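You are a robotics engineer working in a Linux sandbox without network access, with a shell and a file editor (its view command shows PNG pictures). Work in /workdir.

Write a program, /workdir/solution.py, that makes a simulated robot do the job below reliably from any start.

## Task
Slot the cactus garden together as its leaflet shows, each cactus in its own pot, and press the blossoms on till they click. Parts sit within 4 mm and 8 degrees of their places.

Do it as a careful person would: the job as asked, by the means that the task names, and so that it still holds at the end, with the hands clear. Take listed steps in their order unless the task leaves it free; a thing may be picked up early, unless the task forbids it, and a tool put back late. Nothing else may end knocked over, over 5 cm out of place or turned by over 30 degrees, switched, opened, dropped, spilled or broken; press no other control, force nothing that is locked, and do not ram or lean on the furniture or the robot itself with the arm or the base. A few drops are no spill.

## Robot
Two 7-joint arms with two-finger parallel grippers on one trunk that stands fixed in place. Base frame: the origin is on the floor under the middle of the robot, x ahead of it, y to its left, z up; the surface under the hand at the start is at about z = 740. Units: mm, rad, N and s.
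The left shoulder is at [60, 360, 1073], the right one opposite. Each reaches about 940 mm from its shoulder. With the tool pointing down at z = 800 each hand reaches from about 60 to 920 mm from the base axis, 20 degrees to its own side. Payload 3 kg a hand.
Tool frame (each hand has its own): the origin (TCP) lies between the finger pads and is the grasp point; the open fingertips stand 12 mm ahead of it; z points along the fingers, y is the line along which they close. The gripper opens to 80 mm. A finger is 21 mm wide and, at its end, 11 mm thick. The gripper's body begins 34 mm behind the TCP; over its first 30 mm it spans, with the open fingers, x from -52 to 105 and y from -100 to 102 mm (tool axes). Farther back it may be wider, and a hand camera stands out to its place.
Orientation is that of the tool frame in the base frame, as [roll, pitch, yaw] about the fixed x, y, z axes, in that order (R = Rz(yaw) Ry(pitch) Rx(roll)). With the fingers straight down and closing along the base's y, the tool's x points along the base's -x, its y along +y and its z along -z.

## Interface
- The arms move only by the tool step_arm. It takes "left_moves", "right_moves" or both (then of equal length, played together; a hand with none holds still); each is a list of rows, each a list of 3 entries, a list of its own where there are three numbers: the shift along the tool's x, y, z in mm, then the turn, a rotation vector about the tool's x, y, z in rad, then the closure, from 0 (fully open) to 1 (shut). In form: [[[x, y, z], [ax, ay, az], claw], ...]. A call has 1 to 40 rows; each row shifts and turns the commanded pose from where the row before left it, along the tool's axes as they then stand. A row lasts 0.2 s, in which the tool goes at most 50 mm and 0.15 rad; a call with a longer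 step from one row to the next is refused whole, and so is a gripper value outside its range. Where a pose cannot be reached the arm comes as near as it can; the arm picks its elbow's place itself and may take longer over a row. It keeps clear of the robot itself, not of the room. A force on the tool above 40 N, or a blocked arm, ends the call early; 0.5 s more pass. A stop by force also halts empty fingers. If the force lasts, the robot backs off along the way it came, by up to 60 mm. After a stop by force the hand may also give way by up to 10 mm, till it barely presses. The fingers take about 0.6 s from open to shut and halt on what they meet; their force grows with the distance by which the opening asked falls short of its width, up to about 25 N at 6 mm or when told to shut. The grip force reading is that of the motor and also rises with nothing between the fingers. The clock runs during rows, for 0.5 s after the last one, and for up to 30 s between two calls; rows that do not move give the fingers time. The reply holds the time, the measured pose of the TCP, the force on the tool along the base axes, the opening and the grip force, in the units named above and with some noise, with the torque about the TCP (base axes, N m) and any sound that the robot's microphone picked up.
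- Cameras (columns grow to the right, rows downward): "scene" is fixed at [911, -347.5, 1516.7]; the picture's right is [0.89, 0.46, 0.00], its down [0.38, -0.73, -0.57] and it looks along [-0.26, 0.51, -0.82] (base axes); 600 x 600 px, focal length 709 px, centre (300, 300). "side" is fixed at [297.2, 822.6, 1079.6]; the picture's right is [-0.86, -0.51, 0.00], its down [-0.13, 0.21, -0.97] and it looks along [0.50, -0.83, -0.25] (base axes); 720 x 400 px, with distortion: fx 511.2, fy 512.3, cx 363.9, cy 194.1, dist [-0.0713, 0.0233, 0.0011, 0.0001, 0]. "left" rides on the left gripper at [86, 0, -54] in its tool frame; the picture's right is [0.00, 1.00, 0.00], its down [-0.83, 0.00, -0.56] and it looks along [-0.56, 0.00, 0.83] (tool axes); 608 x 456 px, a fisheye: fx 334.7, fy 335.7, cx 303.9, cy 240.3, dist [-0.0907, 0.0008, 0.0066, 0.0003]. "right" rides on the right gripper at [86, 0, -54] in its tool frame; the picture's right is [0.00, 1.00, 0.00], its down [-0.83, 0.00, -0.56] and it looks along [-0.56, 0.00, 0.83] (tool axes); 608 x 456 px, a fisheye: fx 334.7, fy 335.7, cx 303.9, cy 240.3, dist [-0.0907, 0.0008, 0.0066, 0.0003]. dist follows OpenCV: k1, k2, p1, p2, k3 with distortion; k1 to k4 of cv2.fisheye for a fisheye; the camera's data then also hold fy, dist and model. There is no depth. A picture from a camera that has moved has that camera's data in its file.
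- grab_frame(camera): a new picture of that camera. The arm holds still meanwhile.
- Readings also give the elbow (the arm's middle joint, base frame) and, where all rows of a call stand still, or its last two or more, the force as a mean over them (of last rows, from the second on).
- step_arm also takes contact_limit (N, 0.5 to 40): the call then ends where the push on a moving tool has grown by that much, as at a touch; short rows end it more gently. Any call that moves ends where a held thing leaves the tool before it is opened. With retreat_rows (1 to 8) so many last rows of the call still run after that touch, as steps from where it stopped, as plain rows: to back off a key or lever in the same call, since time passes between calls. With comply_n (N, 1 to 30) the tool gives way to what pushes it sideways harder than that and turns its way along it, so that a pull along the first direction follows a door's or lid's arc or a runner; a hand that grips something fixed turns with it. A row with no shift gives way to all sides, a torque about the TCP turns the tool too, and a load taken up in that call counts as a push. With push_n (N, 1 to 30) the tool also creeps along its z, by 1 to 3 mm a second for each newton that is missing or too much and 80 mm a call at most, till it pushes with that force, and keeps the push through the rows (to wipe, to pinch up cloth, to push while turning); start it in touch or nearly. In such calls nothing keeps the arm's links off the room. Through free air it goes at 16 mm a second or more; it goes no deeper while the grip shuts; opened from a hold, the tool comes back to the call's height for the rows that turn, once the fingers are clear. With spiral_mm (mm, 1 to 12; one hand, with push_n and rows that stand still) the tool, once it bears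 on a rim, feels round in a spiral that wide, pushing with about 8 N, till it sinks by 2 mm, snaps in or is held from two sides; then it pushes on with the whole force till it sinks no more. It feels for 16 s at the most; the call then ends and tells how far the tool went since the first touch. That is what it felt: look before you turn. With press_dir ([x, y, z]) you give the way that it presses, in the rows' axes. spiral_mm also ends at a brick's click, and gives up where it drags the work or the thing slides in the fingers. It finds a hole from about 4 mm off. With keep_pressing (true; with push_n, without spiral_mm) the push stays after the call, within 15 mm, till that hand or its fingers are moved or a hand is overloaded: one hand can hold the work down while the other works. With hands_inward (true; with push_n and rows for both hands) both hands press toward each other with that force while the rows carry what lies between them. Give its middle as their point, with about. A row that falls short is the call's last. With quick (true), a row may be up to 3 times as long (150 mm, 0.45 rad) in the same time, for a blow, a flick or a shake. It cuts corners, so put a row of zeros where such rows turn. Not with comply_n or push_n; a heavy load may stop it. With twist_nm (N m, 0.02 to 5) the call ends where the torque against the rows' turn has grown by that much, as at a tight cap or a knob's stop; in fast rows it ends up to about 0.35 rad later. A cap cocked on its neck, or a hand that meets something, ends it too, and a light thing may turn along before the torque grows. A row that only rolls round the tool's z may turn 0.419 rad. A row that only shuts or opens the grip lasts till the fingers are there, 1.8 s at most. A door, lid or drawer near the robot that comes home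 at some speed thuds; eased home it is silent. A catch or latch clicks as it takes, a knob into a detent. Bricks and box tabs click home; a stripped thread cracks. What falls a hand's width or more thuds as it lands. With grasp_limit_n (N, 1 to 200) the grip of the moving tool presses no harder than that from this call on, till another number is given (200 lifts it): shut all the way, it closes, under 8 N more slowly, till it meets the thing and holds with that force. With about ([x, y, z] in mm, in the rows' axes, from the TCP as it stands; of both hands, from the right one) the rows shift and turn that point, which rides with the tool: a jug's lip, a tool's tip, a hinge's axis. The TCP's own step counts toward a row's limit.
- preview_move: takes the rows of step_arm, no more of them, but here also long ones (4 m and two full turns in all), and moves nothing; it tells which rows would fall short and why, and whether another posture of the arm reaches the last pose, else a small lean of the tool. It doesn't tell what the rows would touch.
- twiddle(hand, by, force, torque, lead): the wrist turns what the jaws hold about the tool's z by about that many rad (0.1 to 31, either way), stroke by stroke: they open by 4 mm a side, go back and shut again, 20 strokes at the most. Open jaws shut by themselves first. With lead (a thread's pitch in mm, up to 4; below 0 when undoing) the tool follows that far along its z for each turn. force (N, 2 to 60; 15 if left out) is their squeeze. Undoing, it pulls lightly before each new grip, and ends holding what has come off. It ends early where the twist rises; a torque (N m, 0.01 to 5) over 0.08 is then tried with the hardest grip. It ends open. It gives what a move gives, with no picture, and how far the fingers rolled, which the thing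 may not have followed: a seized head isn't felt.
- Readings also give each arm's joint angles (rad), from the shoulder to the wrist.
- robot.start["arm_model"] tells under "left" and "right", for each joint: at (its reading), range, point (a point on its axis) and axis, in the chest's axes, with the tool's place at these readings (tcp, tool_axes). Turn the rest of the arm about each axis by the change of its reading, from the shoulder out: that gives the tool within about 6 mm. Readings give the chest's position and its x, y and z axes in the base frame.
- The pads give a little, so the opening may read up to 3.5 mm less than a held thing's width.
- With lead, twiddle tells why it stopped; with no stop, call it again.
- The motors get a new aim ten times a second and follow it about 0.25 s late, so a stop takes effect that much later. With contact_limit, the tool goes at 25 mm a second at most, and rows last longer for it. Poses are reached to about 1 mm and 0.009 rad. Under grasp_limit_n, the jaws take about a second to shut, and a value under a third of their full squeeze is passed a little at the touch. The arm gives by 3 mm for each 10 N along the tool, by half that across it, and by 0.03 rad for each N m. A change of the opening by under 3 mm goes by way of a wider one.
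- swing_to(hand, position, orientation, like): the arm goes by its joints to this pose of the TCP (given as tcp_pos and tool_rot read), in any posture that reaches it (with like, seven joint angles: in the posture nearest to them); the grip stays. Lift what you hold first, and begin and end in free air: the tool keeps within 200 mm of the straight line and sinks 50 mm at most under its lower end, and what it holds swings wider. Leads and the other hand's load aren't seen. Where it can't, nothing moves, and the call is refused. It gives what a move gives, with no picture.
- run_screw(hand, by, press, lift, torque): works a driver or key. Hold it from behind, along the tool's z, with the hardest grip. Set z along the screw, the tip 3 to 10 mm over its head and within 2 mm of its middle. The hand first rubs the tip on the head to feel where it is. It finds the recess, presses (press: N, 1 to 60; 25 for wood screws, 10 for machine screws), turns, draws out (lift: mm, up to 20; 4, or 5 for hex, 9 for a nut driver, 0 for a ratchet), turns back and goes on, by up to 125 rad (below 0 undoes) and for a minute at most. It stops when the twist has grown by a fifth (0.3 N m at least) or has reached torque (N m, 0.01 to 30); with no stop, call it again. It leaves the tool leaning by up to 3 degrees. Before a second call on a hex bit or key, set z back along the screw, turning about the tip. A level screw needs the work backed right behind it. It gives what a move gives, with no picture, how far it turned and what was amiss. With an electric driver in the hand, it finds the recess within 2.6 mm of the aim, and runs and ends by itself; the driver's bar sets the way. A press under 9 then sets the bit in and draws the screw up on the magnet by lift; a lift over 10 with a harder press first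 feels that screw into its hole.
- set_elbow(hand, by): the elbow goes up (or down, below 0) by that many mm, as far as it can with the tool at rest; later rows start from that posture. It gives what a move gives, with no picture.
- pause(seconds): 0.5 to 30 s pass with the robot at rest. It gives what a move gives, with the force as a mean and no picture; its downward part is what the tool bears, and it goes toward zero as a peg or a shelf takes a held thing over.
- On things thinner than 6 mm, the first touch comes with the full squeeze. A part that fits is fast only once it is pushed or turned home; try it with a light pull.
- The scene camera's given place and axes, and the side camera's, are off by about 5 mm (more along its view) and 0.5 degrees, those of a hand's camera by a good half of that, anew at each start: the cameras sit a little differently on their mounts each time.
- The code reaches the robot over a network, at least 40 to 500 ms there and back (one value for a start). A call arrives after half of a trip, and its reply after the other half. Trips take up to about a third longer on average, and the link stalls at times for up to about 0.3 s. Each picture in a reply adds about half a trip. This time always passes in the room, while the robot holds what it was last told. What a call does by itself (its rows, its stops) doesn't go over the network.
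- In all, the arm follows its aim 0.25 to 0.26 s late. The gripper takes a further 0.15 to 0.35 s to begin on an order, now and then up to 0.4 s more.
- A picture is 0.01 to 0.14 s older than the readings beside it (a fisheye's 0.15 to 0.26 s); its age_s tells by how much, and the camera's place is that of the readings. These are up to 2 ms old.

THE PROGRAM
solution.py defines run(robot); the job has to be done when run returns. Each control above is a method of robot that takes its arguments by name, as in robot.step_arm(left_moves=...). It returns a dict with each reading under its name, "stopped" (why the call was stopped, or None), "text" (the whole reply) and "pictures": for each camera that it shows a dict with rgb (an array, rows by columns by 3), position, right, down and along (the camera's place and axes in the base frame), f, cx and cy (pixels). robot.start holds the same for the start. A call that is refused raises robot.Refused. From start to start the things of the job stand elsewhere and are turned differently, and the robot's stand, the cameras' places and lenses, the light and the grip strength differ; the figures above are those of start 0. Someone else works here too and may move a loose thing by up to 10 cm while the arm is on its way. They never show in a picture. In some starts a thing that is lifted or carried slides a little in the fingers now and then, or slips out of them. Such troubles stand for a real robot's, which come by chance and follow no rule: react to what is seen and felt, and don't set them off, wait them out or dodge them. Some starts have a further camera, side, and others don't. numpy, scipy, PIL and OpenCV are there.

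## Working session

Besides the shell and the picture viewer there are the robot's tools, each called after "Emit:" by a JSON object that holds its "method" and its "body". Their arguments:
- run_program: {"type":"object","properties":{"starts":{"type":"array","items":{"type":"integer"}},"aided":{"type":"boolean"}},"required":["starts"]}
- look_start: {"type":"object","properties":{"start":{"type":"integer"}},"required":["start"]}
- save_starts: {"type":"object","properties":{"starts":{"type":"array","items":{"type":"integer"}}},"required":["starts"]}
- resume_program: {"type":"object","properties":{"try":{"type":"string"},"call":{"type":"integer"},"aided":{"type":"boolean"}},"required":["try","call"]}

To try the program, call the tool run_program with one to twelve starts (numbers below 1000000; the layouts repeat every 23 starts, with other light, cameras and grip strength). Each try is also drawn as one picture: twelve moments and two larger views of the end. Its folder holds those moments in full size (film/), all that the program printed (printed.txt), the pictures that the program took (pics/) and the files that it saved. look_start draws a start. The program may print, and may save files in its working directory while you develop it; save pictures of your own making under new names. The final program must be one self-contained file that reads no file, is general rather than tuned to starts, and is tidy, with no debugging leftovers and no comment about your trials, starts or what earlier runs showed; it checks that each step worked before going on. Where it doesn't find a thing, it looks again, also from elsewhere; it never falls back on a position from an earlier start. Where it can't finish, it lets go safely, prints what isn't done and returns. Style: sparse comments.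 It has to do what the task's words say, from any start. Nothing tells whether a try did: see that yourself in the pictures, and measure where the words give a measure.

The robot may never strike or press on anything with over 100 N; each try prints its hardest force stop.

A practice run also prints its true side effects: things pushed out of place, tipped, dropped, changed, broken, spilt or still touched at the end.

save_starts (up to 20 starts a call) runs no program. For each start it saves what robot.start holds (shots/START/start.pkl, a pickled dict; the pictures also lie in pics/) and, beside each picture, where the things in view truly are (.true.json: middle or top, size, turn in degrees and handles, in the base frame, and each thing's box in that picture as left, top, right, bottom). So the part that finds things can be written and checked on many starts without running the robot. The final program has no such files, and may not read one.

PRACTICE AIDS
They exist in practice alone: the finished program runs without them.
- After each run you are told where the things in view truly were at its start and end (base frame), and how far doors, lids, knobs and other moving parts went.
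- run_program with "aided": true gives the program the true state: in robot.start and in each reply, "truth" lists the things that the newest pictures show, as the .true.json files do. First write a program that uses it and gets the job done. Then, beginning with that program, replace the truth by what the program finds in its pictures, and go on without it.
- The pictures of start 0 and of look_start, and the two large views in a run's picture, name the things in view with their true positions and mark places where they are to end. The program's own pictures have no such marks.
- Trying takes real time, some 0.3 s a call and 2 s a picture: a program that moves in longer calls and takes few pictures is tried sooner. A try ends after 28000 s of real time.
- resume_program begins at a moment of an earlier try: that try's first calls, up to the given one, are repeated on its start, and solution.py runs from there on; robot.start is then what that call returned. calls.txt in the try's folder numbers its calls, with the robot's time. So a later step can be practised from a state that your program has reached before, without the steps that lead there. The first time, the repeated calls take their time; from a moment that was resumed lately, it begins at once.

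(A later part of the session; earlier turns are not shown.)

```bash
cd /workdir; ps aux | grep -c plans; wc -l src/*.py; tail -n 60 /tmp/pl_a.txt | cut -c1-220; ls
```

```text
2
    72 src/a_math.py
   235 src/b_shapes.py
   360 src/c_vision.py
   254 src/d_arm.py
   210 src/e_cell.py
   105 src/f_survey.py
   343 src/g_jobs.py
   516 src/h_work.py
  2095 total
0 72s W 3 PRE b: l w53 t8 y180 e0/0 r10,11 s18,41 c12 @[-36  68]/0 | PRE c: r w0 t24 y160 e0/0 r16,16 s19,33 c25 SLIDE [-25 -25] | cream pot: r w53 t23 y-178 e9/3 r8,4 s12,41 c18 | blossom 0: l w22 t0 y-90 e0/0 r4,7 s46,
1 53s W 3 PRE b: r w0 t21 y-11 e0/0 r17,15 s30,33 c17 SLIDE [ 21 -77] | PRE c: l w53 t21 y-150 e0/0 r8,8 s26,25 c21 @[-36 -68]/29 | PRE o: l w0 t15 y-37 e0/0 r12,23 s24,22 c17 SLIDE [ -9 -34] | orange pot: l w53 t0 y0 e0
2 60s W -9 PRE b: r w0 t24 y41 e0/0 r12,14 s31,29 c39 SLIDE [-9 34] | PRE b: r w67 t0 y29 e0/0 r4,11 s15,35 c33 @[-36  68]/0 | PRE b: l w53 t0 y29 e0/0 r11,11 s53,53 c24 @[-36  68]/29 | PRE c: l w0 t24 y-118 e0/0 r13,17 
3 32s W 3 PRE b: l w67 t29 y-33 e0/0 r4,12 s19,27 c24 @[-36  68]/15 | cream pot: l w53 t0 y-3 e0/0 r4,9 s9,38 c14 | blossom 0: l w22 t0 y-93 e0/0 r4,7 s19,58 c7 | blossom 1: r w22 t0 y146 e0/0 r4,10 s56,22 c6 | blossom 2
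4 46s W 3 PRE c: r w53 t15 y0 e0/0 r5,13 s18,46 c23 @[-36 -68]/0 | PRE o: l w0 t24 y130 e0/0 r15,17 s24,23 c25 SLIDE [-10 -34] | PRE o: l w56 t22 y-156 e0/0 r8,6 s34,25 c18 @[-36  14]/15 | cream pot: r w53 t15 y1 e0/0 r5
exp
pics
runs
shots
solution.py
src
start0
tools
v
```

```bash
cd /workdir; cat src/a_math.py src/b_shapes.py
```

```text
"""Assembles the cactus garden: one hand carries each part, the other hand's camera watches."""
import collections
import contextlib
import copy
import functools
import itertools

import cv2
import numpy as np
from scipy.spatial.transform import Rotation

# ---------------------------------------------------------------- poses (4 x 4, mm)


def shift(x=0.0, y=0.0, z=0.0):
    T = np.eye(4)
    T[:3, 3] = x, y, z
    return T


def twist(d):
    T = shift(*d[:3])
    T[:3, :3] = Rotation.from_rotvec(d[3:]).as_matrix()
    return T


def turn(axis, degrees):
    return twist(np.radians(degrees) * np.eye(6)[3 + "xyz".index(axis)])


def inv(T):
    U = np.eye(4)
    U[:3, :3] = T[:3, :3].T
    U[:3, 3] = -T[:3, 3] @ T[:3, :3]
    return U


def between(A, B):
    """Shift and rotation vector that lead from A to B, in A's axes."""
    D = inv(A) @ B
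    return np.r_[D[:3, 3], Rotation.from_matrix(D[:3, :3]).as_rotvec()]


def gap(A, B):
    d = between(A, B)
    return np.linalg.norm(d[:3]), np.degrees(np.linalg.norm(d[3:]))


def act(T, points):
    return points @ T[:3, :3].T + T[:3, 3]


def unit(v):
    return v / (np.linalg.norm(v, axis=-1, keepdims=True) + 1e-12)


def heading(T):
    return np.degrees(np.arctan2(T[1, 0] - T[0, 1], T[0, 0] + T[1, 1]))


def leaning(T):
    return np.degrees(np.arccos(np.clip(T[2, 2], -1, 1)))


def lattice(*axes):
    return np.array(list(itertools.product(*axes)), float)


def spaced(a, b, step):
    return np.linspace(a, b, int(np.ceil(abs(b - a) / step)) + 1)


# ---------------------------------------------------------------- what the things look like

# log(R/G), log(B/G), least and greatest brightness against the table's
COLOURS = {
    "board": (0.33, -0.37, 0.25, 1.1), "pine": (0.15, -0.25, 0.45, 1.5),
    "soil": (0.24, -0.18, 0.2, 0.75), "white": (0.02, -0.02, 0.7, 2.8),
    "pink": (0.66, 0.16, 0.3, 1.4),
    "orange": (0.48, -0.29, 0.2, 1.1), "cream": (0.06, -0.09, 0.4, 2.0),
    "blue": (-0.28, 0.31, 0.2, 1.2), "round": (-0.25, -0.74, 0.25, 1.3),
    "paddle": (-0.66, -0.13, 0.2, 1.2), "tall": (-0.61, -0.42, 0.15, 1.0),
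    "yellow": (0.13, -0.60, 0.3, 1.8), "tan": (0.20, -0.35, 0.35, 1.8),
    "cut": (0.27, -0.22, 0.1, 0.75), "hole": None, "any": None,
}
COLOUR = {name: i for i, name in enumerate(COLOURS)}
X, Y, Z = np.eye(3)
PLY = 5.0

# half outlines (across, up) of the flat parts, from the middle of the foot
OUTLINES = {
    "broad tall": [
        (0, 0), (18, 0), (20, 3), (20, 24), (14, 30), (14, 55), (30, 55), (35.3, 57.2),
        (37.5, 62.5), (37.5, 89.5), (35.3, 94.8), (30, 97), (24.7, 94.8), (22.5, 89.5), (22.5, 71),
        (14, 71), (14, 101), (12.1, 108), (7.5, 113), (2.9, 115), (2.9, 59), (0, 59)],
    "broad paddle": [
        (0, 0), (18, 0), (20, 3), (20, 24), (14, 31), (19, 39), (22, 49), (23, 60), (22, 72),
        (29, 75), (35, 82), (38, 91), (36, 96), (31, 97.5), (23, 95), (15.5, 87), (10, 93),
        (2.9, 96), (2.9, 49), (0, 49)],
    "broad round": [
        (0, 0), (18, 0), (20, 3), (20, 24), (13.5, 31.5), (22.5, 37), (30.3, 45), (34, 53), (35, 60),
        (34, 67), (30.3, 75), (22.5, 83), (13.4, 87.7), (2.9, 90), (2.9, 45.5), (0, 45.5)],
    "pegged tall": [
        (0, 58.5), (2.9, 58.5), (2.9, 2), (4.5, 0), (12, 0), (14, 3), (14, 24), (13.7, 70), (27, 70),
        (31.6, 71.9), (33.5, 76.5), (33.5, 95.5), (31.6, 100), (27, 102), (22.4, 100), (20.5, 95.5),
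        (20.5, 83), (13.7, 83), (13.7, 101), (12, 108), (7.5, 113), (2.75, 115), (2.75, 122),
        (1.5, 124), (0, 124)],
    "pegged paddle": [
        (0, 49), (2.9, 49), (2.9, 2), (4.5, 0), (12, 0), (14, 3), (14, 24), (12, 30.5), (17, 39),
        (20, 49), (20.5, 59), (27, 60), (33, 65), (36, 72), (33.5, 76.5), (28, 77.5), (19, 74.5),
        (15, 85), (9, 92), (2.75, 95), (2.75, 102), (1.5, 104), (0, 104)],
    "pegged round": [
        (0, 46), (2.9, 46), (2.9, 2), (4.5, 0), (12, 0), (14, 3), (14, 24), (12, 31), (20, 36.5),
        (26.8, 44.5), (30, 52), (31, 59.5), (30, 67), (26.8, 74.5), (20, 82.5), (12, 87.2),
        (2.75, 89.4), (2.75, 96), (1.5, 98), (0, 98)],
    "sign": [
        (0, 0), (18, 0), (20, 2), (20, 10), (31, 10), (33, 12), (33, 29), (31, 31), (0, 31)],
    "fence": [(0, 0), (98, 0), (100, 2), (100, 10), (123, 10)] + [
        p for c in range(115, -1, -23)
        for p in ((c + 8, 58), (c, 68), (c - 8, 58), (c - 8, 36), (c - 15, 36)) if p[0] >= 0],
}


class Shape:
    """Edges, coloured surface samples and solid boxes of a rigid thing, in its own frame.

    falls: the ways it may lie after a fall; guise: the turn about z after which its colours look the same."""

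    def __init__(self, boxes, step=2.5, colour=None, falls=(), guise=0):
        self.boxes, self.step, self.mask = np.array(boxes, float), step, None
        self.colour, self.falls, self.guise = colour, falls, guise
        self.height, self.size = self.boxes[:, 1, 2].max(), np.ptp(self.boxes, axis=(0, 1))
        self.edges = np.zeros((0, 15))  # point, tangent, normals and colours left and right, rounded
        self.skin = np.zeros((0, 8))    # point, normal, colour, weight
        grids = [lattice(*[spaced(a, b, 2 * step) for a, b in zip(*box)]) for box in self.boxes]
        self.hull = np.vstack([g[(g[:, None] == box).any((1, 2))] for g, box in zip(grids, self.boxes)])

    def line(self, a, b, left, right, colours, rounded=False):
        n = max(1, round(np.linalg.norm(b - a) / self.step))
        points = a + (np.arange(n)[:, None] + 0.5) / n * (b - a)
        rest = np.r_[unit(b - a), unit(left), unit(right), [COLOUR[c] for c in colours], rounded]
        self.edges = np.vstack([self.edges, np.c_[points, np.tile(rest, (n, 1))]])

    def rim(self, corners, normal, face, side, flat=False):
        """A closed border with the face on its left."""
        for a, b in zip(corners, np.roll(corners, -1, 0)):
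            if np.linalg.norm(b - a) > 0.9:
                colour = face((a + b) / 2) if callable(face) else face
                self.line(a, b, normal, normal if flat else np.cross(b - a, normal), (colour, side))

    def paint(self, points, normal, colour, weight=1.0):
        rest = np.r_[normal, COLOUR[colour], weight / len(points)]
        self.skin = np.vstack([self.skin, np.c_[points, np.tile(rest, (len(points), 1))]])

    def covers(self, points):
        cells = np.rint((points[..., 1:] + (130, 10)) * 4).astype(int)
        return self.mask[cells[..., 1].clip(0, 559), cells[..., 0].clip(0, 1039)]


def rectangle(dx, dy, z, x=0.0, y=0.0):
    return np.array([(1, -1, 0), (1, 1, 0), (-1, 1, 0), (-1, -1, 0)]) * (dx / 2, dy / 2, 0) + (x, y, z)


def border(corners, step):
    return np.vstack([np.linspace(a, b, int(np.linalg.norm(b - a) / step) + 1, endpoint=False)
                      for a, b in zip(corners, np.roll(corners, -1, 0))])


def plate_shape(name, colour, tab):
    half = np.array(OUTLINES[name], float)
    outline = np.vstack([half, half[::-1] * (-1, 1)])
    width, height = half.max(0)
    s = Shape([[(-PLY / 2, -width, 0), (PLY / 2, width, height)]], 4.0 if width > 60 else 2.0, colour,
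              [np.eye(4), turn("y", 90), turn("x", 90)])
    image = np.zeros((560, 1040), np.uint8)
    cv2.fillPoly(image, [np.rint((outline + (130, 10)) * 4).astype(np.int32)], 1)
    depth = (cv2.distanceTransform(image, cv2.DIST_L2, 3)
             - cv2.distanceTransform(1 - image, cv2.DIST_L2, 3)) / 4
    s.mask = depth
    s.hull = s.hull[s.covers(s.hull) > -1]
    pitch = max(4.0, np.sqrt(width * height) / 8)
    grid = lattice([0], np.arange(-width - 8, width + 9, pitch), np.arange(tab + 3, height + 9, pitch))
    inside = s.covers(grid)
    for sign in (1, -1):
        corners = np.c_[np.full(len(outline), sign * PLY / 2), outline * (sign, 1)]
        s.rim(corners, sign * X, lambda p: colour if p[2] > tab else "tan", "cut")
        foot = half[np.abs(half[:, 1] - tab) < 0.1, 0].min() - 1
        start = 4.0 if name.startswith("pegged") else 0.0
        for a, b in ((-foot, -start), (start, foot)):
            s.line(np.array([sign * PLY / 2, sign * a, tab]), np.array([sign * PLY / 2, sign * b, tab]),
                   sign * X, sign * X, (colour, "tan"))
        s.paint(grid[inside > 1.5] + sign * X * PLY / 2, sign * X, colour)
        s.paint(grid[(inside < -4) & (inside > -10)] + sign * X * PLY / 2, sign * X, colour, -0.6)
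    s.hull = np.vstack([s.hull, s.edges[::2, :3]])
    return s


POT = (45.0, 53.0, 32.0)
POT_FOOT = (37.8, 48.1)


def octagon(dx, dy, z, corner=1.3):
    corners = rectangle(dx, dy, z)
    return np.array([c + corner * unit(corners[(i + k) % 4] - c) for i, c in enumerate(corners) for k in (-1, 1)])


def pot_shape(colour):
    dx, dy, h = POT
    s = Shape([[(-dx / 2, -dy / 2, h - 5), (dx / 2, dy / 2, h)],
               [(-POT_FOOT[0] / 2, -POT_FOOT[1] / 2, 0), (POT_FOOT[0] / 2, POT_FOOT[1] / 2, h)]],
              2.5, colour, [np.eye(4), turn("y", 96), turn("x", 95), turn("x", 180)], 90)
    top, band, foot = octagon(46.1, 54, 32.65), octagon(43.3, 51.7, 26), octagon(*POT_FOOT, 0)
    sides = unit(np.cross(np.roll(top, -1, 0) - top, Z))
    walls = unit(sides - Z / 12)
    for i, j in zip(range(-1, 7), range(8)):
        s.line(foot[j], band[j], walls[i], walls[j], (colour, colour), True)
        if i % 2:
            s.line(top[i], top[j], Z, sides[i], (colour, colour), True)
            s.line(foot[j], foot[i], -Z, walls[i], ("any", colour), True)
            wall = [top[i] + f * (top[j] - top[i]) - sides[i] * (0.5 + d / 10) - d * Z
                    for f in (0.13, 0.38, 0.62, 0.87) for d in (4, 13, 22)]
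            s.paint(np.array(wall), sides[i], colour, 0.7)
    s.rim(octagon(42.5, 50.5, 32.4, 0.6), Z, "soil", colour, flat=True)
    s.paint(lattice([-16, -9, 9, 16], [-20, -10, 10, 20], [h]), Z, "soil")
    s.paint(border(rectangle(dx + 14, dy + 14, h), 12), Z, "soil", -0.7)
    s.paint(lattice([-15, 0, 15], [-20, -7, 7, 20], [0]), -Z, colour)
    return s


BOARD = (110.0, 270.0, 16.0)
POCKETS = {"blue": 88.0, "orange": 0.0, "cream": -88.0}
SLOT_OFFSET, BEVEL = 44.0, 0.6


def block_shape(dx, dy, h, colour="pine"):
    s = Shape([[(-dx / 2, -dy / 2, 0), (dx / 2, dy / 2, h)]], 4.0)
    s.rim(rectangle(dx, dy, h - BEVEL), Z, colour, colour)
    s.paint(border(rectangle(dx - 12, dy - 12, h), 22), Z, colour)
    s.paint(border(rectangle(dx + 26, dy + 26, h), 28), Z, colour, -0.8)
    return s


def board_shape():
    s, h = block_shape(*BOARD, "board"), BOARD[2] - BEVEL
    holes = [rectangle(40.7, 50.4, h, 0, y) for y in POCKETS.values()]
    for hole in holes + [rectangle(5.8, 201, h, SLOT_OFFSET), rectangle(5.8, 41, h, -SLOT_OFFSET)]:
        s.rim(hole[::-1], Z, "board", "hole")
    return s


def blossom_shape():
    s = Shape([[(-9, -9, 0), (9, 9, 14)], [(-11, -12.5, 6), (11, 12.5, 13)]],
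              1.5, "pink", [np.eye(4), turn("y", 90), turn("x", 180)], 30)
    a = np.radians(np.arange(0, 360, 10))
    ring = np.c_[np.sin(-a), np.cos(a), 0 * a]
    petals = ring * (10.3 + 2.4 * np.abs(np.cos(3 * a)))[:, None]
    s.rim(petals + 13 * Z, Z, "pink", "pink")
    for p, q in zip(ring[::2] * 4, np.roll(ring[::2] * 4, -1, 0)):
        s.line(p + 14 * Z, q + 14 * Z, Z, Z, ("yellow", "pink"))
    tips = petals[np.cos(6 * a) > 0]
    tiers, below = [0.58 * tips, 0.92 * tips + 5 * Z, tips + 13 * Z], np.tile(-Z, (len(tips), 1))
    for low, high in zip(tiers, tiers[1:]):
        walls = unit(np.cross(np.roll(low, -1, 0) - low, high - low))
        for i in range(len(tips)):
            s.line(low[i], high[i], walls[i - 1], walls[i], ("pink", "pink"), True)
            s.line(low[i], low[i - 1], below[i - 1], walls[i - 1], ("pink", "pink"), True)
            s.paint(0.45 * (low + high)[i:i + 1], walls[i], "pink", 0.05)
        below = walls
    s.paint(ring[::4] * 7.5 + 13 * Z, Z, "pink")
    s.paint(ring[::9] * 2 + 14 * Z, Z, "yellow", 0.3)
    s.paint(ring[::4] * 21 + 13 * Z, Z, "pink", -0.6)
    s.hull = s.edges[::2, :3]
    return s


def leaflet_shape():
    """The sheet lies in z = 0 and rises along x from its lower edge; its stand is a wedge."""
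    s = Shape([[(0, -210, -4), (306, 210, 0)]], 6.0)
    sides = lattice(spaced(0, 300, 12), (-210, 210), spaced(-270, 0, 12))
    s.hull = np.vstack([s.hull, sides[(sides[:, 2] > -1.75 * sides[:, 0]) & (sides[:, 2] > 0.58 * sides[:, 0] - 240)]])
    return s


def neighbour_shape():
    """Room to be left for the other kit, before its own leaflet."""
    return Shape([[(-270, -320, 0), (0, 320, 14)], [(-260, -295, 0), (-135, 295, 48)],
                  [(-250, -150, 0), (0, 130, 190)]], 7.0)


BODY = np.array([[(-32, -103, -105), (32, 103, -33)], [(-40, -40, -270), (40, 40, -105)],
                 [(-53, -19, -85), (-30, 19, -45)], [(70, -22, -84), (110, 22, -48)],
                 [(30, -12, -98), (78, 12, -49)]], float)
BULGE, CORES = 54.0, np.array([[(0, -51, -87), (0, 51, -87)], [(0, 0, -270), (0, 0, -87)]], float)
FINGER = np.array([[(-10.5, 0, back), (10.5, thick, front)]
                   for thick, back, front in ((13, 5, 12), (16, -2, 5), (20, -12, -2), (27, -34, -12))])


def hand_boxes(opening):
    finger = FINGER + Y * min(opening, 80) / 2
    return np.vstack([finger, np.sort(finger * (1, -1, 1), 1), BODY])


@functools.cache
def hand_shape(opening):
    return Shape(np.vstack([hand_boxes(opening), [[(-48, -100, -270), (48, 100, -55)]]]), 3.0)
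```

```bash
cd /workdir; cat src/c_vision.py
```

```text
# ---------------------------------------------------------------- finding things in pictures


def spread(mm, degrees):
    return np.r_[np.ones(3) * mm, np.radians(np.ones(3) * degrees)]


class Link:
    """An uncertain pose: the estimate, and the prior's mean and deviation along its own axes."""

    def __init__(self, pose, sigma):
        self.set(pose, sigma)

    def set(self, pose, sigma=None):
        self.pose, self.mean = pose.copy(), pose.copy()
        if sigma is not None:
            self.sigma = sigma


def compose(chain):
    T = np.eye(4)
    for link in chain:
        T = T @ link.pose
    return T


class Thing:
    def __init__(self, name, shape, pose=None):
        self.name, self.shape, self.carrier = name, shape, None
        self.origin = self.aim = None  # where it was picked up, and where it's being taken
        self.missing = self.strayed = self.clicked = False
        self.link = Link(np.eye(4) if pose is None else pose, spread(3, 3))

    @property
    def chain(self):
        return (self.carrier.chain if self.carrier else []) + [self.link]

    @property
    def pose(self):
        return compose(self.chain)

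    def put(self, pose, sigma=None, carrier=None):
        """Sets the pose in the room; from now on the thing rides on the carrier, a hand or a thing."""
        self.carrier = carrier
        self.link.set(inv(compose(carrier.chain)) @ pose if carrier else pose, sigma)


def ancestors(thing):
    return [thing] + (ancestors(thing.carrier) if isinstance(thing.carrier, Thing) else [])


def white_point(rgb):
    """Chroma and brightness of the grey things that fill most of a picture."""
    pixels = rgb[::3, ::3].reshape(-1, 3).astype(float)
    pixels = pixels[(pixels.min(1) > 50) & (pixels.max(1) < 245)]
    logs = np.log(pixels + 4)
    chroma, centre = logs[:, (0, 2)] - logs[:, 1:2], np.zeros(2)
    for radius in np.repeat([0.25, 0.15, 0.1, 0.07, 0.05], 4):
        near = np.linalg.norm(chroma - centre, axis=1) < radius
        centre = chroma[near].mean(0)
    return centre, np.median(pixels[near].mean(1))


class Picture:
    def __init__(self, data, chain, white, hands):
        self.chain, self.hands, self.data = chain, hands, data
        self.rgb = cv2.GaussianBlur(data["rgb"].astype(np.float32), (0, 0), 0.6)
        logs = np.log(self.rgb + 4)
        self.chroma = logs[..., (0, 2)] - logs[..., 1:2] - white[0].astype(np.float32)
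        self.light = np.log((self.rgb.max(2) + self.rgb.mean(2) + 2) / (2 * np.float32(white[1])))
        self.maps = {}

    @property
    def pose(self):
        return compose(self.chain)

    def without(self, things):
        """A copy in which the things have lost their colour."""
        blank = copy.copy(self)
        blank.chroma, blank.maps = self.chroma.copy(), {}
        for thing in things:
            uv, seen = self.project(act(inv(self.pose) @ thing.pose, thing.shape.hull))
            if seen.any():
                cv2.fillConvexPoly(blank.chroma, cv2.convexHull(uv[seen].astype(np.int32)), (0, 0))
        return blank

    def likeness(self, colour):
        """How much each pixel is like the colour, from 0 to 255."""
        if colour not in self.maps:
            red, blue, dim, bright = list(COLOURS.values())[colour]
            centre = np.float32([red, blue])
            size = np.linalg.norm(centre)
            off = self.chroma - centre
            along = off @ unit(centre)
            across = (off ** 2).sum(2) - along ** 2
            along = np.where(along > 0, along / (0.06 + 0.5 * size), along / (0.05 + 0.25 * size))
            beyond = np.maximum(0, np.maximum(np.log(dim) - self.light, self.light - np.log(bright)))
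            cost = along ** 2 + across / (0.05 + 0.13 * size) ** 2 + (beyond / 0.15) ** 2
            self.maps[colour] = np.rint(255 * np.exp(-cost / 2)).astype(np.uint8)
        return self.maps[colour]

    def project(self, points):
        """Pixels of points in the camera's frame, and which of them are in the picture."""
        d, (k1, k2, k3, k4) = self.data, map(float, self.data["dist"])
        r = np.hypot(points[..., 0], points[..., 1]) + 1e-9
        angle = np.arctan2(r, points[..., 2])
        a = np.minimum(angle, 1.4) ** 2
        scale = angle * (1 + a * (k1 + a * (k2 + a * (k3 + a * k4)))) / r
        u, v = points[..., 0] * scale * d["f"] + d["cx"], points[..., 1] * scale * d["fy"] + d["cy"]
        rows, columns = self.light.shape
        return np.stack([u, v], -1), (angle < 1.02) & (u > 4) & (v > 4) & (u < columns - 5) & (v < rows - 5)


def hidden(eye, points, hands, things, own=None):
    """Which world points lie behind a hand or one of the things, seen from the eye."""
    blocked = np.zeros(len(points), bool)
    solids = [(pose, boxes, None) for pose, boxes in hands]
    for pose, boxes, thing in solids + [(t.pose, t.shape.boxes, t) for t in things]:
        flat = thing is not None and thing.shape.mask is not None
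        if thing is not None and thing is own and not flat:
            continue
        back = inv(pose)
        start = act(back, points)
        rays = act(back, eye) - start + 1e-9
        margin = np.array([-1.5, 1.5] if thing is None else [0, 0])[:, None, None]
        cuts = (boxes[:, :, None] + margin - start) / rays
        near, far = cuts.min(1).max(-1), cuts.max(1).min(-1)
        near = np.maximum(near, 0.6 / np.linalg.norm(rays, axis=1))
        hit = ((near < far) & (far < 1)).any(0)
        if flat and hit.any():
            along = np.linspace(near[0, hit], far[0, hit], 12)[..., None]
            depth = thing.shape.covers(start[hit] + along * rays[hit])
            hit[hit] = (depth > (0.5 if thing is own else -0.7)).any(0)
        blocked |= hit
    return blocked


def sample(image, uv):
    uv = uv.astype(np.float32)
    return cv2.remap(image, uv[..., 0], uv[..., 1], cv2.INTER_LINEAR, borderMode=cv2.BORDER_REPLICATE)


def colour_match(pictures, shape, poses, most=200):
    """How well the pictures show the shape's colours, for each of many poses."""
    total, count = np.zeros(len(poses)), np.zeros(len(poses))
    stride = len(shape.skin) // most + 1
    skin = shape.skin[np.random.default_rng(0).permutation(len(shape.skin))[::stride]].astype(np.float32)
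    for picture in pictures:
        local = (inv(picture.pose) @ poses).astype(np.float32)
        turned = local[:, :3, :3].transpose(0, 2, 1)
        points = skin[:, :3] @ turned + local[:, None, :3, 3]
        towards = unit((turned @ -local[:, :3, 3:])[..., 0])
        uv, seen = picture.project(points)
        weight = seen * np.clip(3 * towards @ skin[:, 3:6].T - 0.3, 0, 1) * skin[:, 7] * stride
        for colour in np.unique(skin[:, 6]):
            of = skin[:, 6] == colour
            total += (sample(picture.likeness(int(colour)), uv[:, of]) * weight[:, of]).sum(1) / 255
        count += weight.clip(0).sum(1)
    return total / (count + 0.3)


def brighter(pictures, inside, outside, poses):
    """How much brighter the inside points look than their partners, for each of many poses."""
    total, count = np.zeros(len(poses)), np.zeros(len(poses))
    for picture in pictures:
        local = inv(picture.pose) @ poses
        (a, seen), (b, _) = (picture.project(points @ local[:, :3, :3].transpose(0, 2, 1) + local[:, None, :3, 3])
                             for points in (inside, outside))
        total += (seen * np.clip(sample(picture.light, a) - sample(picture.light, b), -0.3, 0.3)).sum(1)
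        count += seen.sum(1)
    return total / (count + len(inside) / 2) / 0.3


def taken(things, shape, poses):
    """For each of many poses, whether the shape's middle would lie in one of the things."""
    inside, middles = np.zeros(len(poses), bool), poses[:, :3] @ (0, 0, shape.height / 2, 1)
    for thing in things:
        local, boxes = act(inv(thing.pose), middles)[:, None], thing.shape.boxes
        inside |= ((local > boxes[:, 0] - (4, 4, 0)) & (local < boxes[:, 1] + (4, 4, 0))).all(2).any(1)
    return inside


def scattered(centre, extent):
    """Random places and headings round the centre."""
    count = int(np.clip(np.prod(extent) / 3, 3000, 24000))
    places = np.random.default_rng(0).uniform(-1, 1, (count, 3)) * (*extent, np.pi)
    T = np.tile(np.eye(4), (count, 1, 1))
    T[:, :3, :3] = Rotation.from_euler("z", places[:, 2:]).as_matrix()
    T[:, :2, 3] = places[:, :2]
    return centre @ T


def tumbled(shape, poses):
    """The poses, some of them leaning, set down where they are or on something low that stands there."""
    rng, poses, count = np.random.default_rng(1), poses.copy(), len(poses)
    lean = rng.normal(0, 0.3, (count, 3)) * (rng.random((count, 1)) < 0.4)
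    poses[:, :3, :3] = Rotation.from_rotvec(lean).as_matrix() @ poses[:, :3, :3]
    corners = np.vstack([lattice(*box.T) for box in shape.boxes])
    poses[:, 2, 3] += rng.choice((0, 0, 0, 16, 22, 38), count) - (poses[:, 2, :3] @ corners.T).min(1)
    return poses


def search(pictures, shape, poses, others, keep, tilting):
    """Leads many poses to the few free ones at which the shape best matches the colours."""
    rng, middle = np.random.default_rng(0), shift(z=shape.height / 2)
    score = colour_match(pictures, shape, poses, 30)
    for count, brood, mm, rad in ((6 * keep, 60, 9, 0.3), (3 * keep, 60, 4, 0.12), (2 * keep, 60, 2, 0.05), (keep, 1, 0, 0)):
        chosen, score, poses = [], score - taken(others, shape, poses), poses @ middle
        marks = np.c_[poses[:, :3, 3], poses[:, :3, 2] * 30 * tilting]
        for i in np.argsort(-score)[:2000]:
            if len(chosen) < count and (np.linalg.norm(marks[chosen] - marks[i], axis=1) > 22).all():
                chosen.append(i)
        poses = np.repeat(poses[chosen], brood, 0)
        noise = rng.normal(size=(len(poses), 6)) * (mm, mm, tilting * mm / 2, tilting * rad / 2, tilting * rad / 2, rad)
        noise[::brood] = 0
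        poses[:, :3, 3] += noise[:, :3]
        poses[:, :3, :3] = Rotation.from_rotvec(noise[:, 3:]).as_matrix() @ poses[:, :3, :3]
        poses = poses @ inv(middle)
        score = colour_match(pictures, shape, poses)
    return list(zip(poses, score))


class Sighting:
    """A thing's predicted edges in one picture, and the picture's edges beside each of them."""

    def __init__(self, picture, thing, scene, reach):
        self.picture, self.thing = picture, thing
        edges = thing.shape.edges
        camera = picture.pose
        local = inv(camera) @ thing.pose
        points = act(local, edges[:, :3])
        facing = -(edges[:, 6:12].reshape(-1, 2, 3) @ local[:3, :3].T * unit(points)[:, None]).sum(-1)
        uv, seen = picture.project(points)
        slope = np.stack([picture.project(points + 0.01 * e)[0] - uv for e in np.eye(3)], -1) / 0.01
        tangent = np.einsum("nij,nj->ni", slope, edges[:, 3:6] @ local[:3, :3].T)
        length = np.linalg.norm(tangent, axis=1)
        hole = edges[:, 13] == COLOUR["hole"]
        outline = (facing.max(1) > 0) & (facing.min(1) < 0)
        seen &= np.where(edges[:, 14], outline, np.where(hole, facing[:, 0], facing.max(1)) > 0.08) & (length > 0.4)
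        seen[seen] = ~hidden(camera[:3, 3], act(camera, points[seen]), picture.hands, scene, thing)
        self.count = seen.sum()
        if not self.count:
            return
        self.edges, self.uv, facing, hole = edges[seen], uv[seen], facing[seen], hole[seen]
        tangent = unit(tangent[seen])
        self.normal = tangent[:, ::-1] * (1, -1)
        self.points = act(camera, points[seen])
        self.gradient = np.einsum("ni,nij->nj", self.normal, slope[seen]) @ camera[:3, :3].T
        self.weight = np.minimum(1, length[seen] * thing.shape.step / 4)

        offsets = np.arange(-reach - 2, reach + 2.1, 0.5)
        line = self.uv[:, None] + offsets[:, None] * self.normal[:, None]
        profile = sum(sample(picture.rgb, line + k * tangent[:, None]) for k in (-1, 0, 1)) / 3
        change = profile[:, 4:-2] - profile[:, 2:-4]
        strength = np.linalg.norm(change, axis=2)
        before, here, after = strength[:, :-2], strength[:, 1:-1], strength[:, 2:]
        contrast = here / (profile[:, 4:-4].mean(2) + 25)
        self.offsets = offsets[4:-4]
        self.found = self.offsets + 0.25 * (after - before) / np.maximum(2 * here - before - after, 1e-6)
        cue, cues = np.zeros(here.shape), np.zeros((self.count, 1))
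        for side, part in ((0, slice(7, -1)), (1, slice(1, -7))):
            for colour in np.unique(self.edges[:, 12 + side]).astype(int):
                of = (self.edges[:, 12 + side] == colour) & (facing[:, side] > 0.15)
                if colour < COLOUR["hole"] and of.any():
                    cue[of] += sample(picture.likeness(colour), line[of][:, part]) / 255
                    cues[of] += 1
        cue = np.where(cues > 0, cue / np.maximum(cues, 1), 0.5)
        darker = np.where(hole[:, None] & (change[:, 1:-1].sum(2) < 0), 0.05, 1)
        peak = (here >= before) & (here > after)
        self.merit = peak * contrast ** 2 / (contrast ** 2 + 0.07 ** 2) * (0.25 + 0.75 * cue) * darker

    def jacobian(self, link):
        J = np.zeros((self.count, 6))
        for sign, chain in ((1, self.thing.chain), (-1, self.picture.chain)):
            if link in chain:
                frame = compose(chain[:chain.index(link) + 1])
                g = self.gradient @ frame[:3, :3]
                J += sign * np.c_[g, np.cross(act(inv(frame), self.points), g)]
        return J

    def match(self, expected, tolerance):
        value = self.merit * np.exp(-0.5 * np.minimum(((self.found - expected[:, None]) / tolerance) ** 2, 60))
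        best = np.arange(self.count), value.argmax(1)
        return np.where(value[best] > 0, self.found[best], expected), value[best]


def sightings(pictures, things, scene, reach):
    found = [Sighting(p, t, scene, reach) for p in pictures for t in things]
    return [s for s in found if s.count >= 4]


def align(pictures, things, scene, link, sigma, reach=14):
    """Coarse search for one link's pose, within about twice sigma."""
    seen = sightings(pictures, things, scene, reach)
    if not seen:
        return
    J = np.vstack([s.jacobian(link) for s in seen])
    merit = np.vstack([s.merit * s.weight[:, None] for s in seen]).astype(np.float32)
    keep = slice(None, None, len(J) // 500 + 1)
    J, merit = J[keep], merit[keep]
    rng = np.random.default_rng(0)
    tries = rng.normal(size=(3000, 6)) * sigma
    tries[0] = 0
    for blur, stride in ((3.5, 0.3), (2.5, 0.15), (2.0, 0.07), (1.5, 0.0)):
        kernel = np.exp(-0.5 * (np.arange(-8, 9) / blur) ** 2)
        padded = np.pad(merit, ((0, 0), (9, 9)))
        table = np.max([np.roll(padded, k - 8, 1) * w for k, w in enumerate(kernel)], 0)
        cells = np.rint((tries @ J.T + reach) * 2 + 9).clip(0, table.shape[1] - 1).astype(int)
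        score = table[np.arange(len(J)), cells].mean(1) - 0.002 * ((tries / sigma) ** 2).sum(1)
        best = tries[np.argsort(-score)[:30]]
        tries = np.vstack([best, np.repeat(best, 40, 0) + rng.normal(size=(1200, 6)) * sigma * stride])
    link.pose = link.pose @ twist(best[0])


def refine(pictures, things, scene, links, reaches=(5, 3, 2)):
    """Least-squares fit of the links to the pictures' edges; returns their remaining deviations."""
    stiffness = np.concatenate([link.sigma for link in links]) ** -2.0
    H = np.diag(stiffness)
    for reach in reaches:
        seen = sightings(pictures, things, scene, reach)
        rows = [np.hstack([s.jacobian(link) for link in links]) for s in seen]
        prior = np.concatenate([between(link.pose, link.mean) for link in links])
        step = np.zeros(len(prior))
        for tolerance in np.geomspace(reach / 2, max(0.7, reach / 4), 4):
            H, b = np.diag(stiffness), stiffness * prior
            for s, J in zip(seen, rows):
                found, value = s.match(J @ step, tolerance)
                weighted = J.T * (s.weight * value)
                H += weighted @ J
                b = b + weighted @ found
            step = np.linalg.solve(H, b)
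        for link, d in zip(links, step.reshape(-1, 6)):
            link.pose = link.pose @ twist(d)
    return np.sqrt(np.diag(np.linalg.inv(H))).reshape(-1, 6)


def agreement(pictures, things, scene, unseen=0.0):
    """The share of the things' visible edges that the pictures bear out."""
    seen = sightings(pictures, things, scene, 2)
    borne_out = sum(s.weight @ s.match(np.zeros(s.count), 1.0)[1] for s in seen)
    return (borne_out + 5 * unseen) / (sum(s.weight.sum() for s in seen) + 5)


def line_up(pictures, things, scene, link, wide, leaps=()):
    """Fits the link near its prior and, if that fits clearly better, after a leap or up to twice wide from there."""
    pose, mean, results = link.pose, link.mean, []
    for leap in [None, np.eye(4), *leaps]:
        link.pose, link.mean = pose, mean
        if leap is not None:
            link.pose = leap @ pose
            align(pictures, things, scene, link, wide, 30)
            link.set(link.pose)
        align(pictures, things, scene, link, link.sigma * 0.7)
        refine(pictures, things, scene, [link], (4, 2))
        results.append((agreement(pictures, things, scene) * (0.83 if results else 1), link.pose, link.mean))
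    best = max(results, key=lambda r: r[0])
    if best is not results[0]: log("  wide", things[0].name, np.array([r[0] for r in results]), between(pose, best[1]) * DEG)
    _, link.pose, link.mean = best
```

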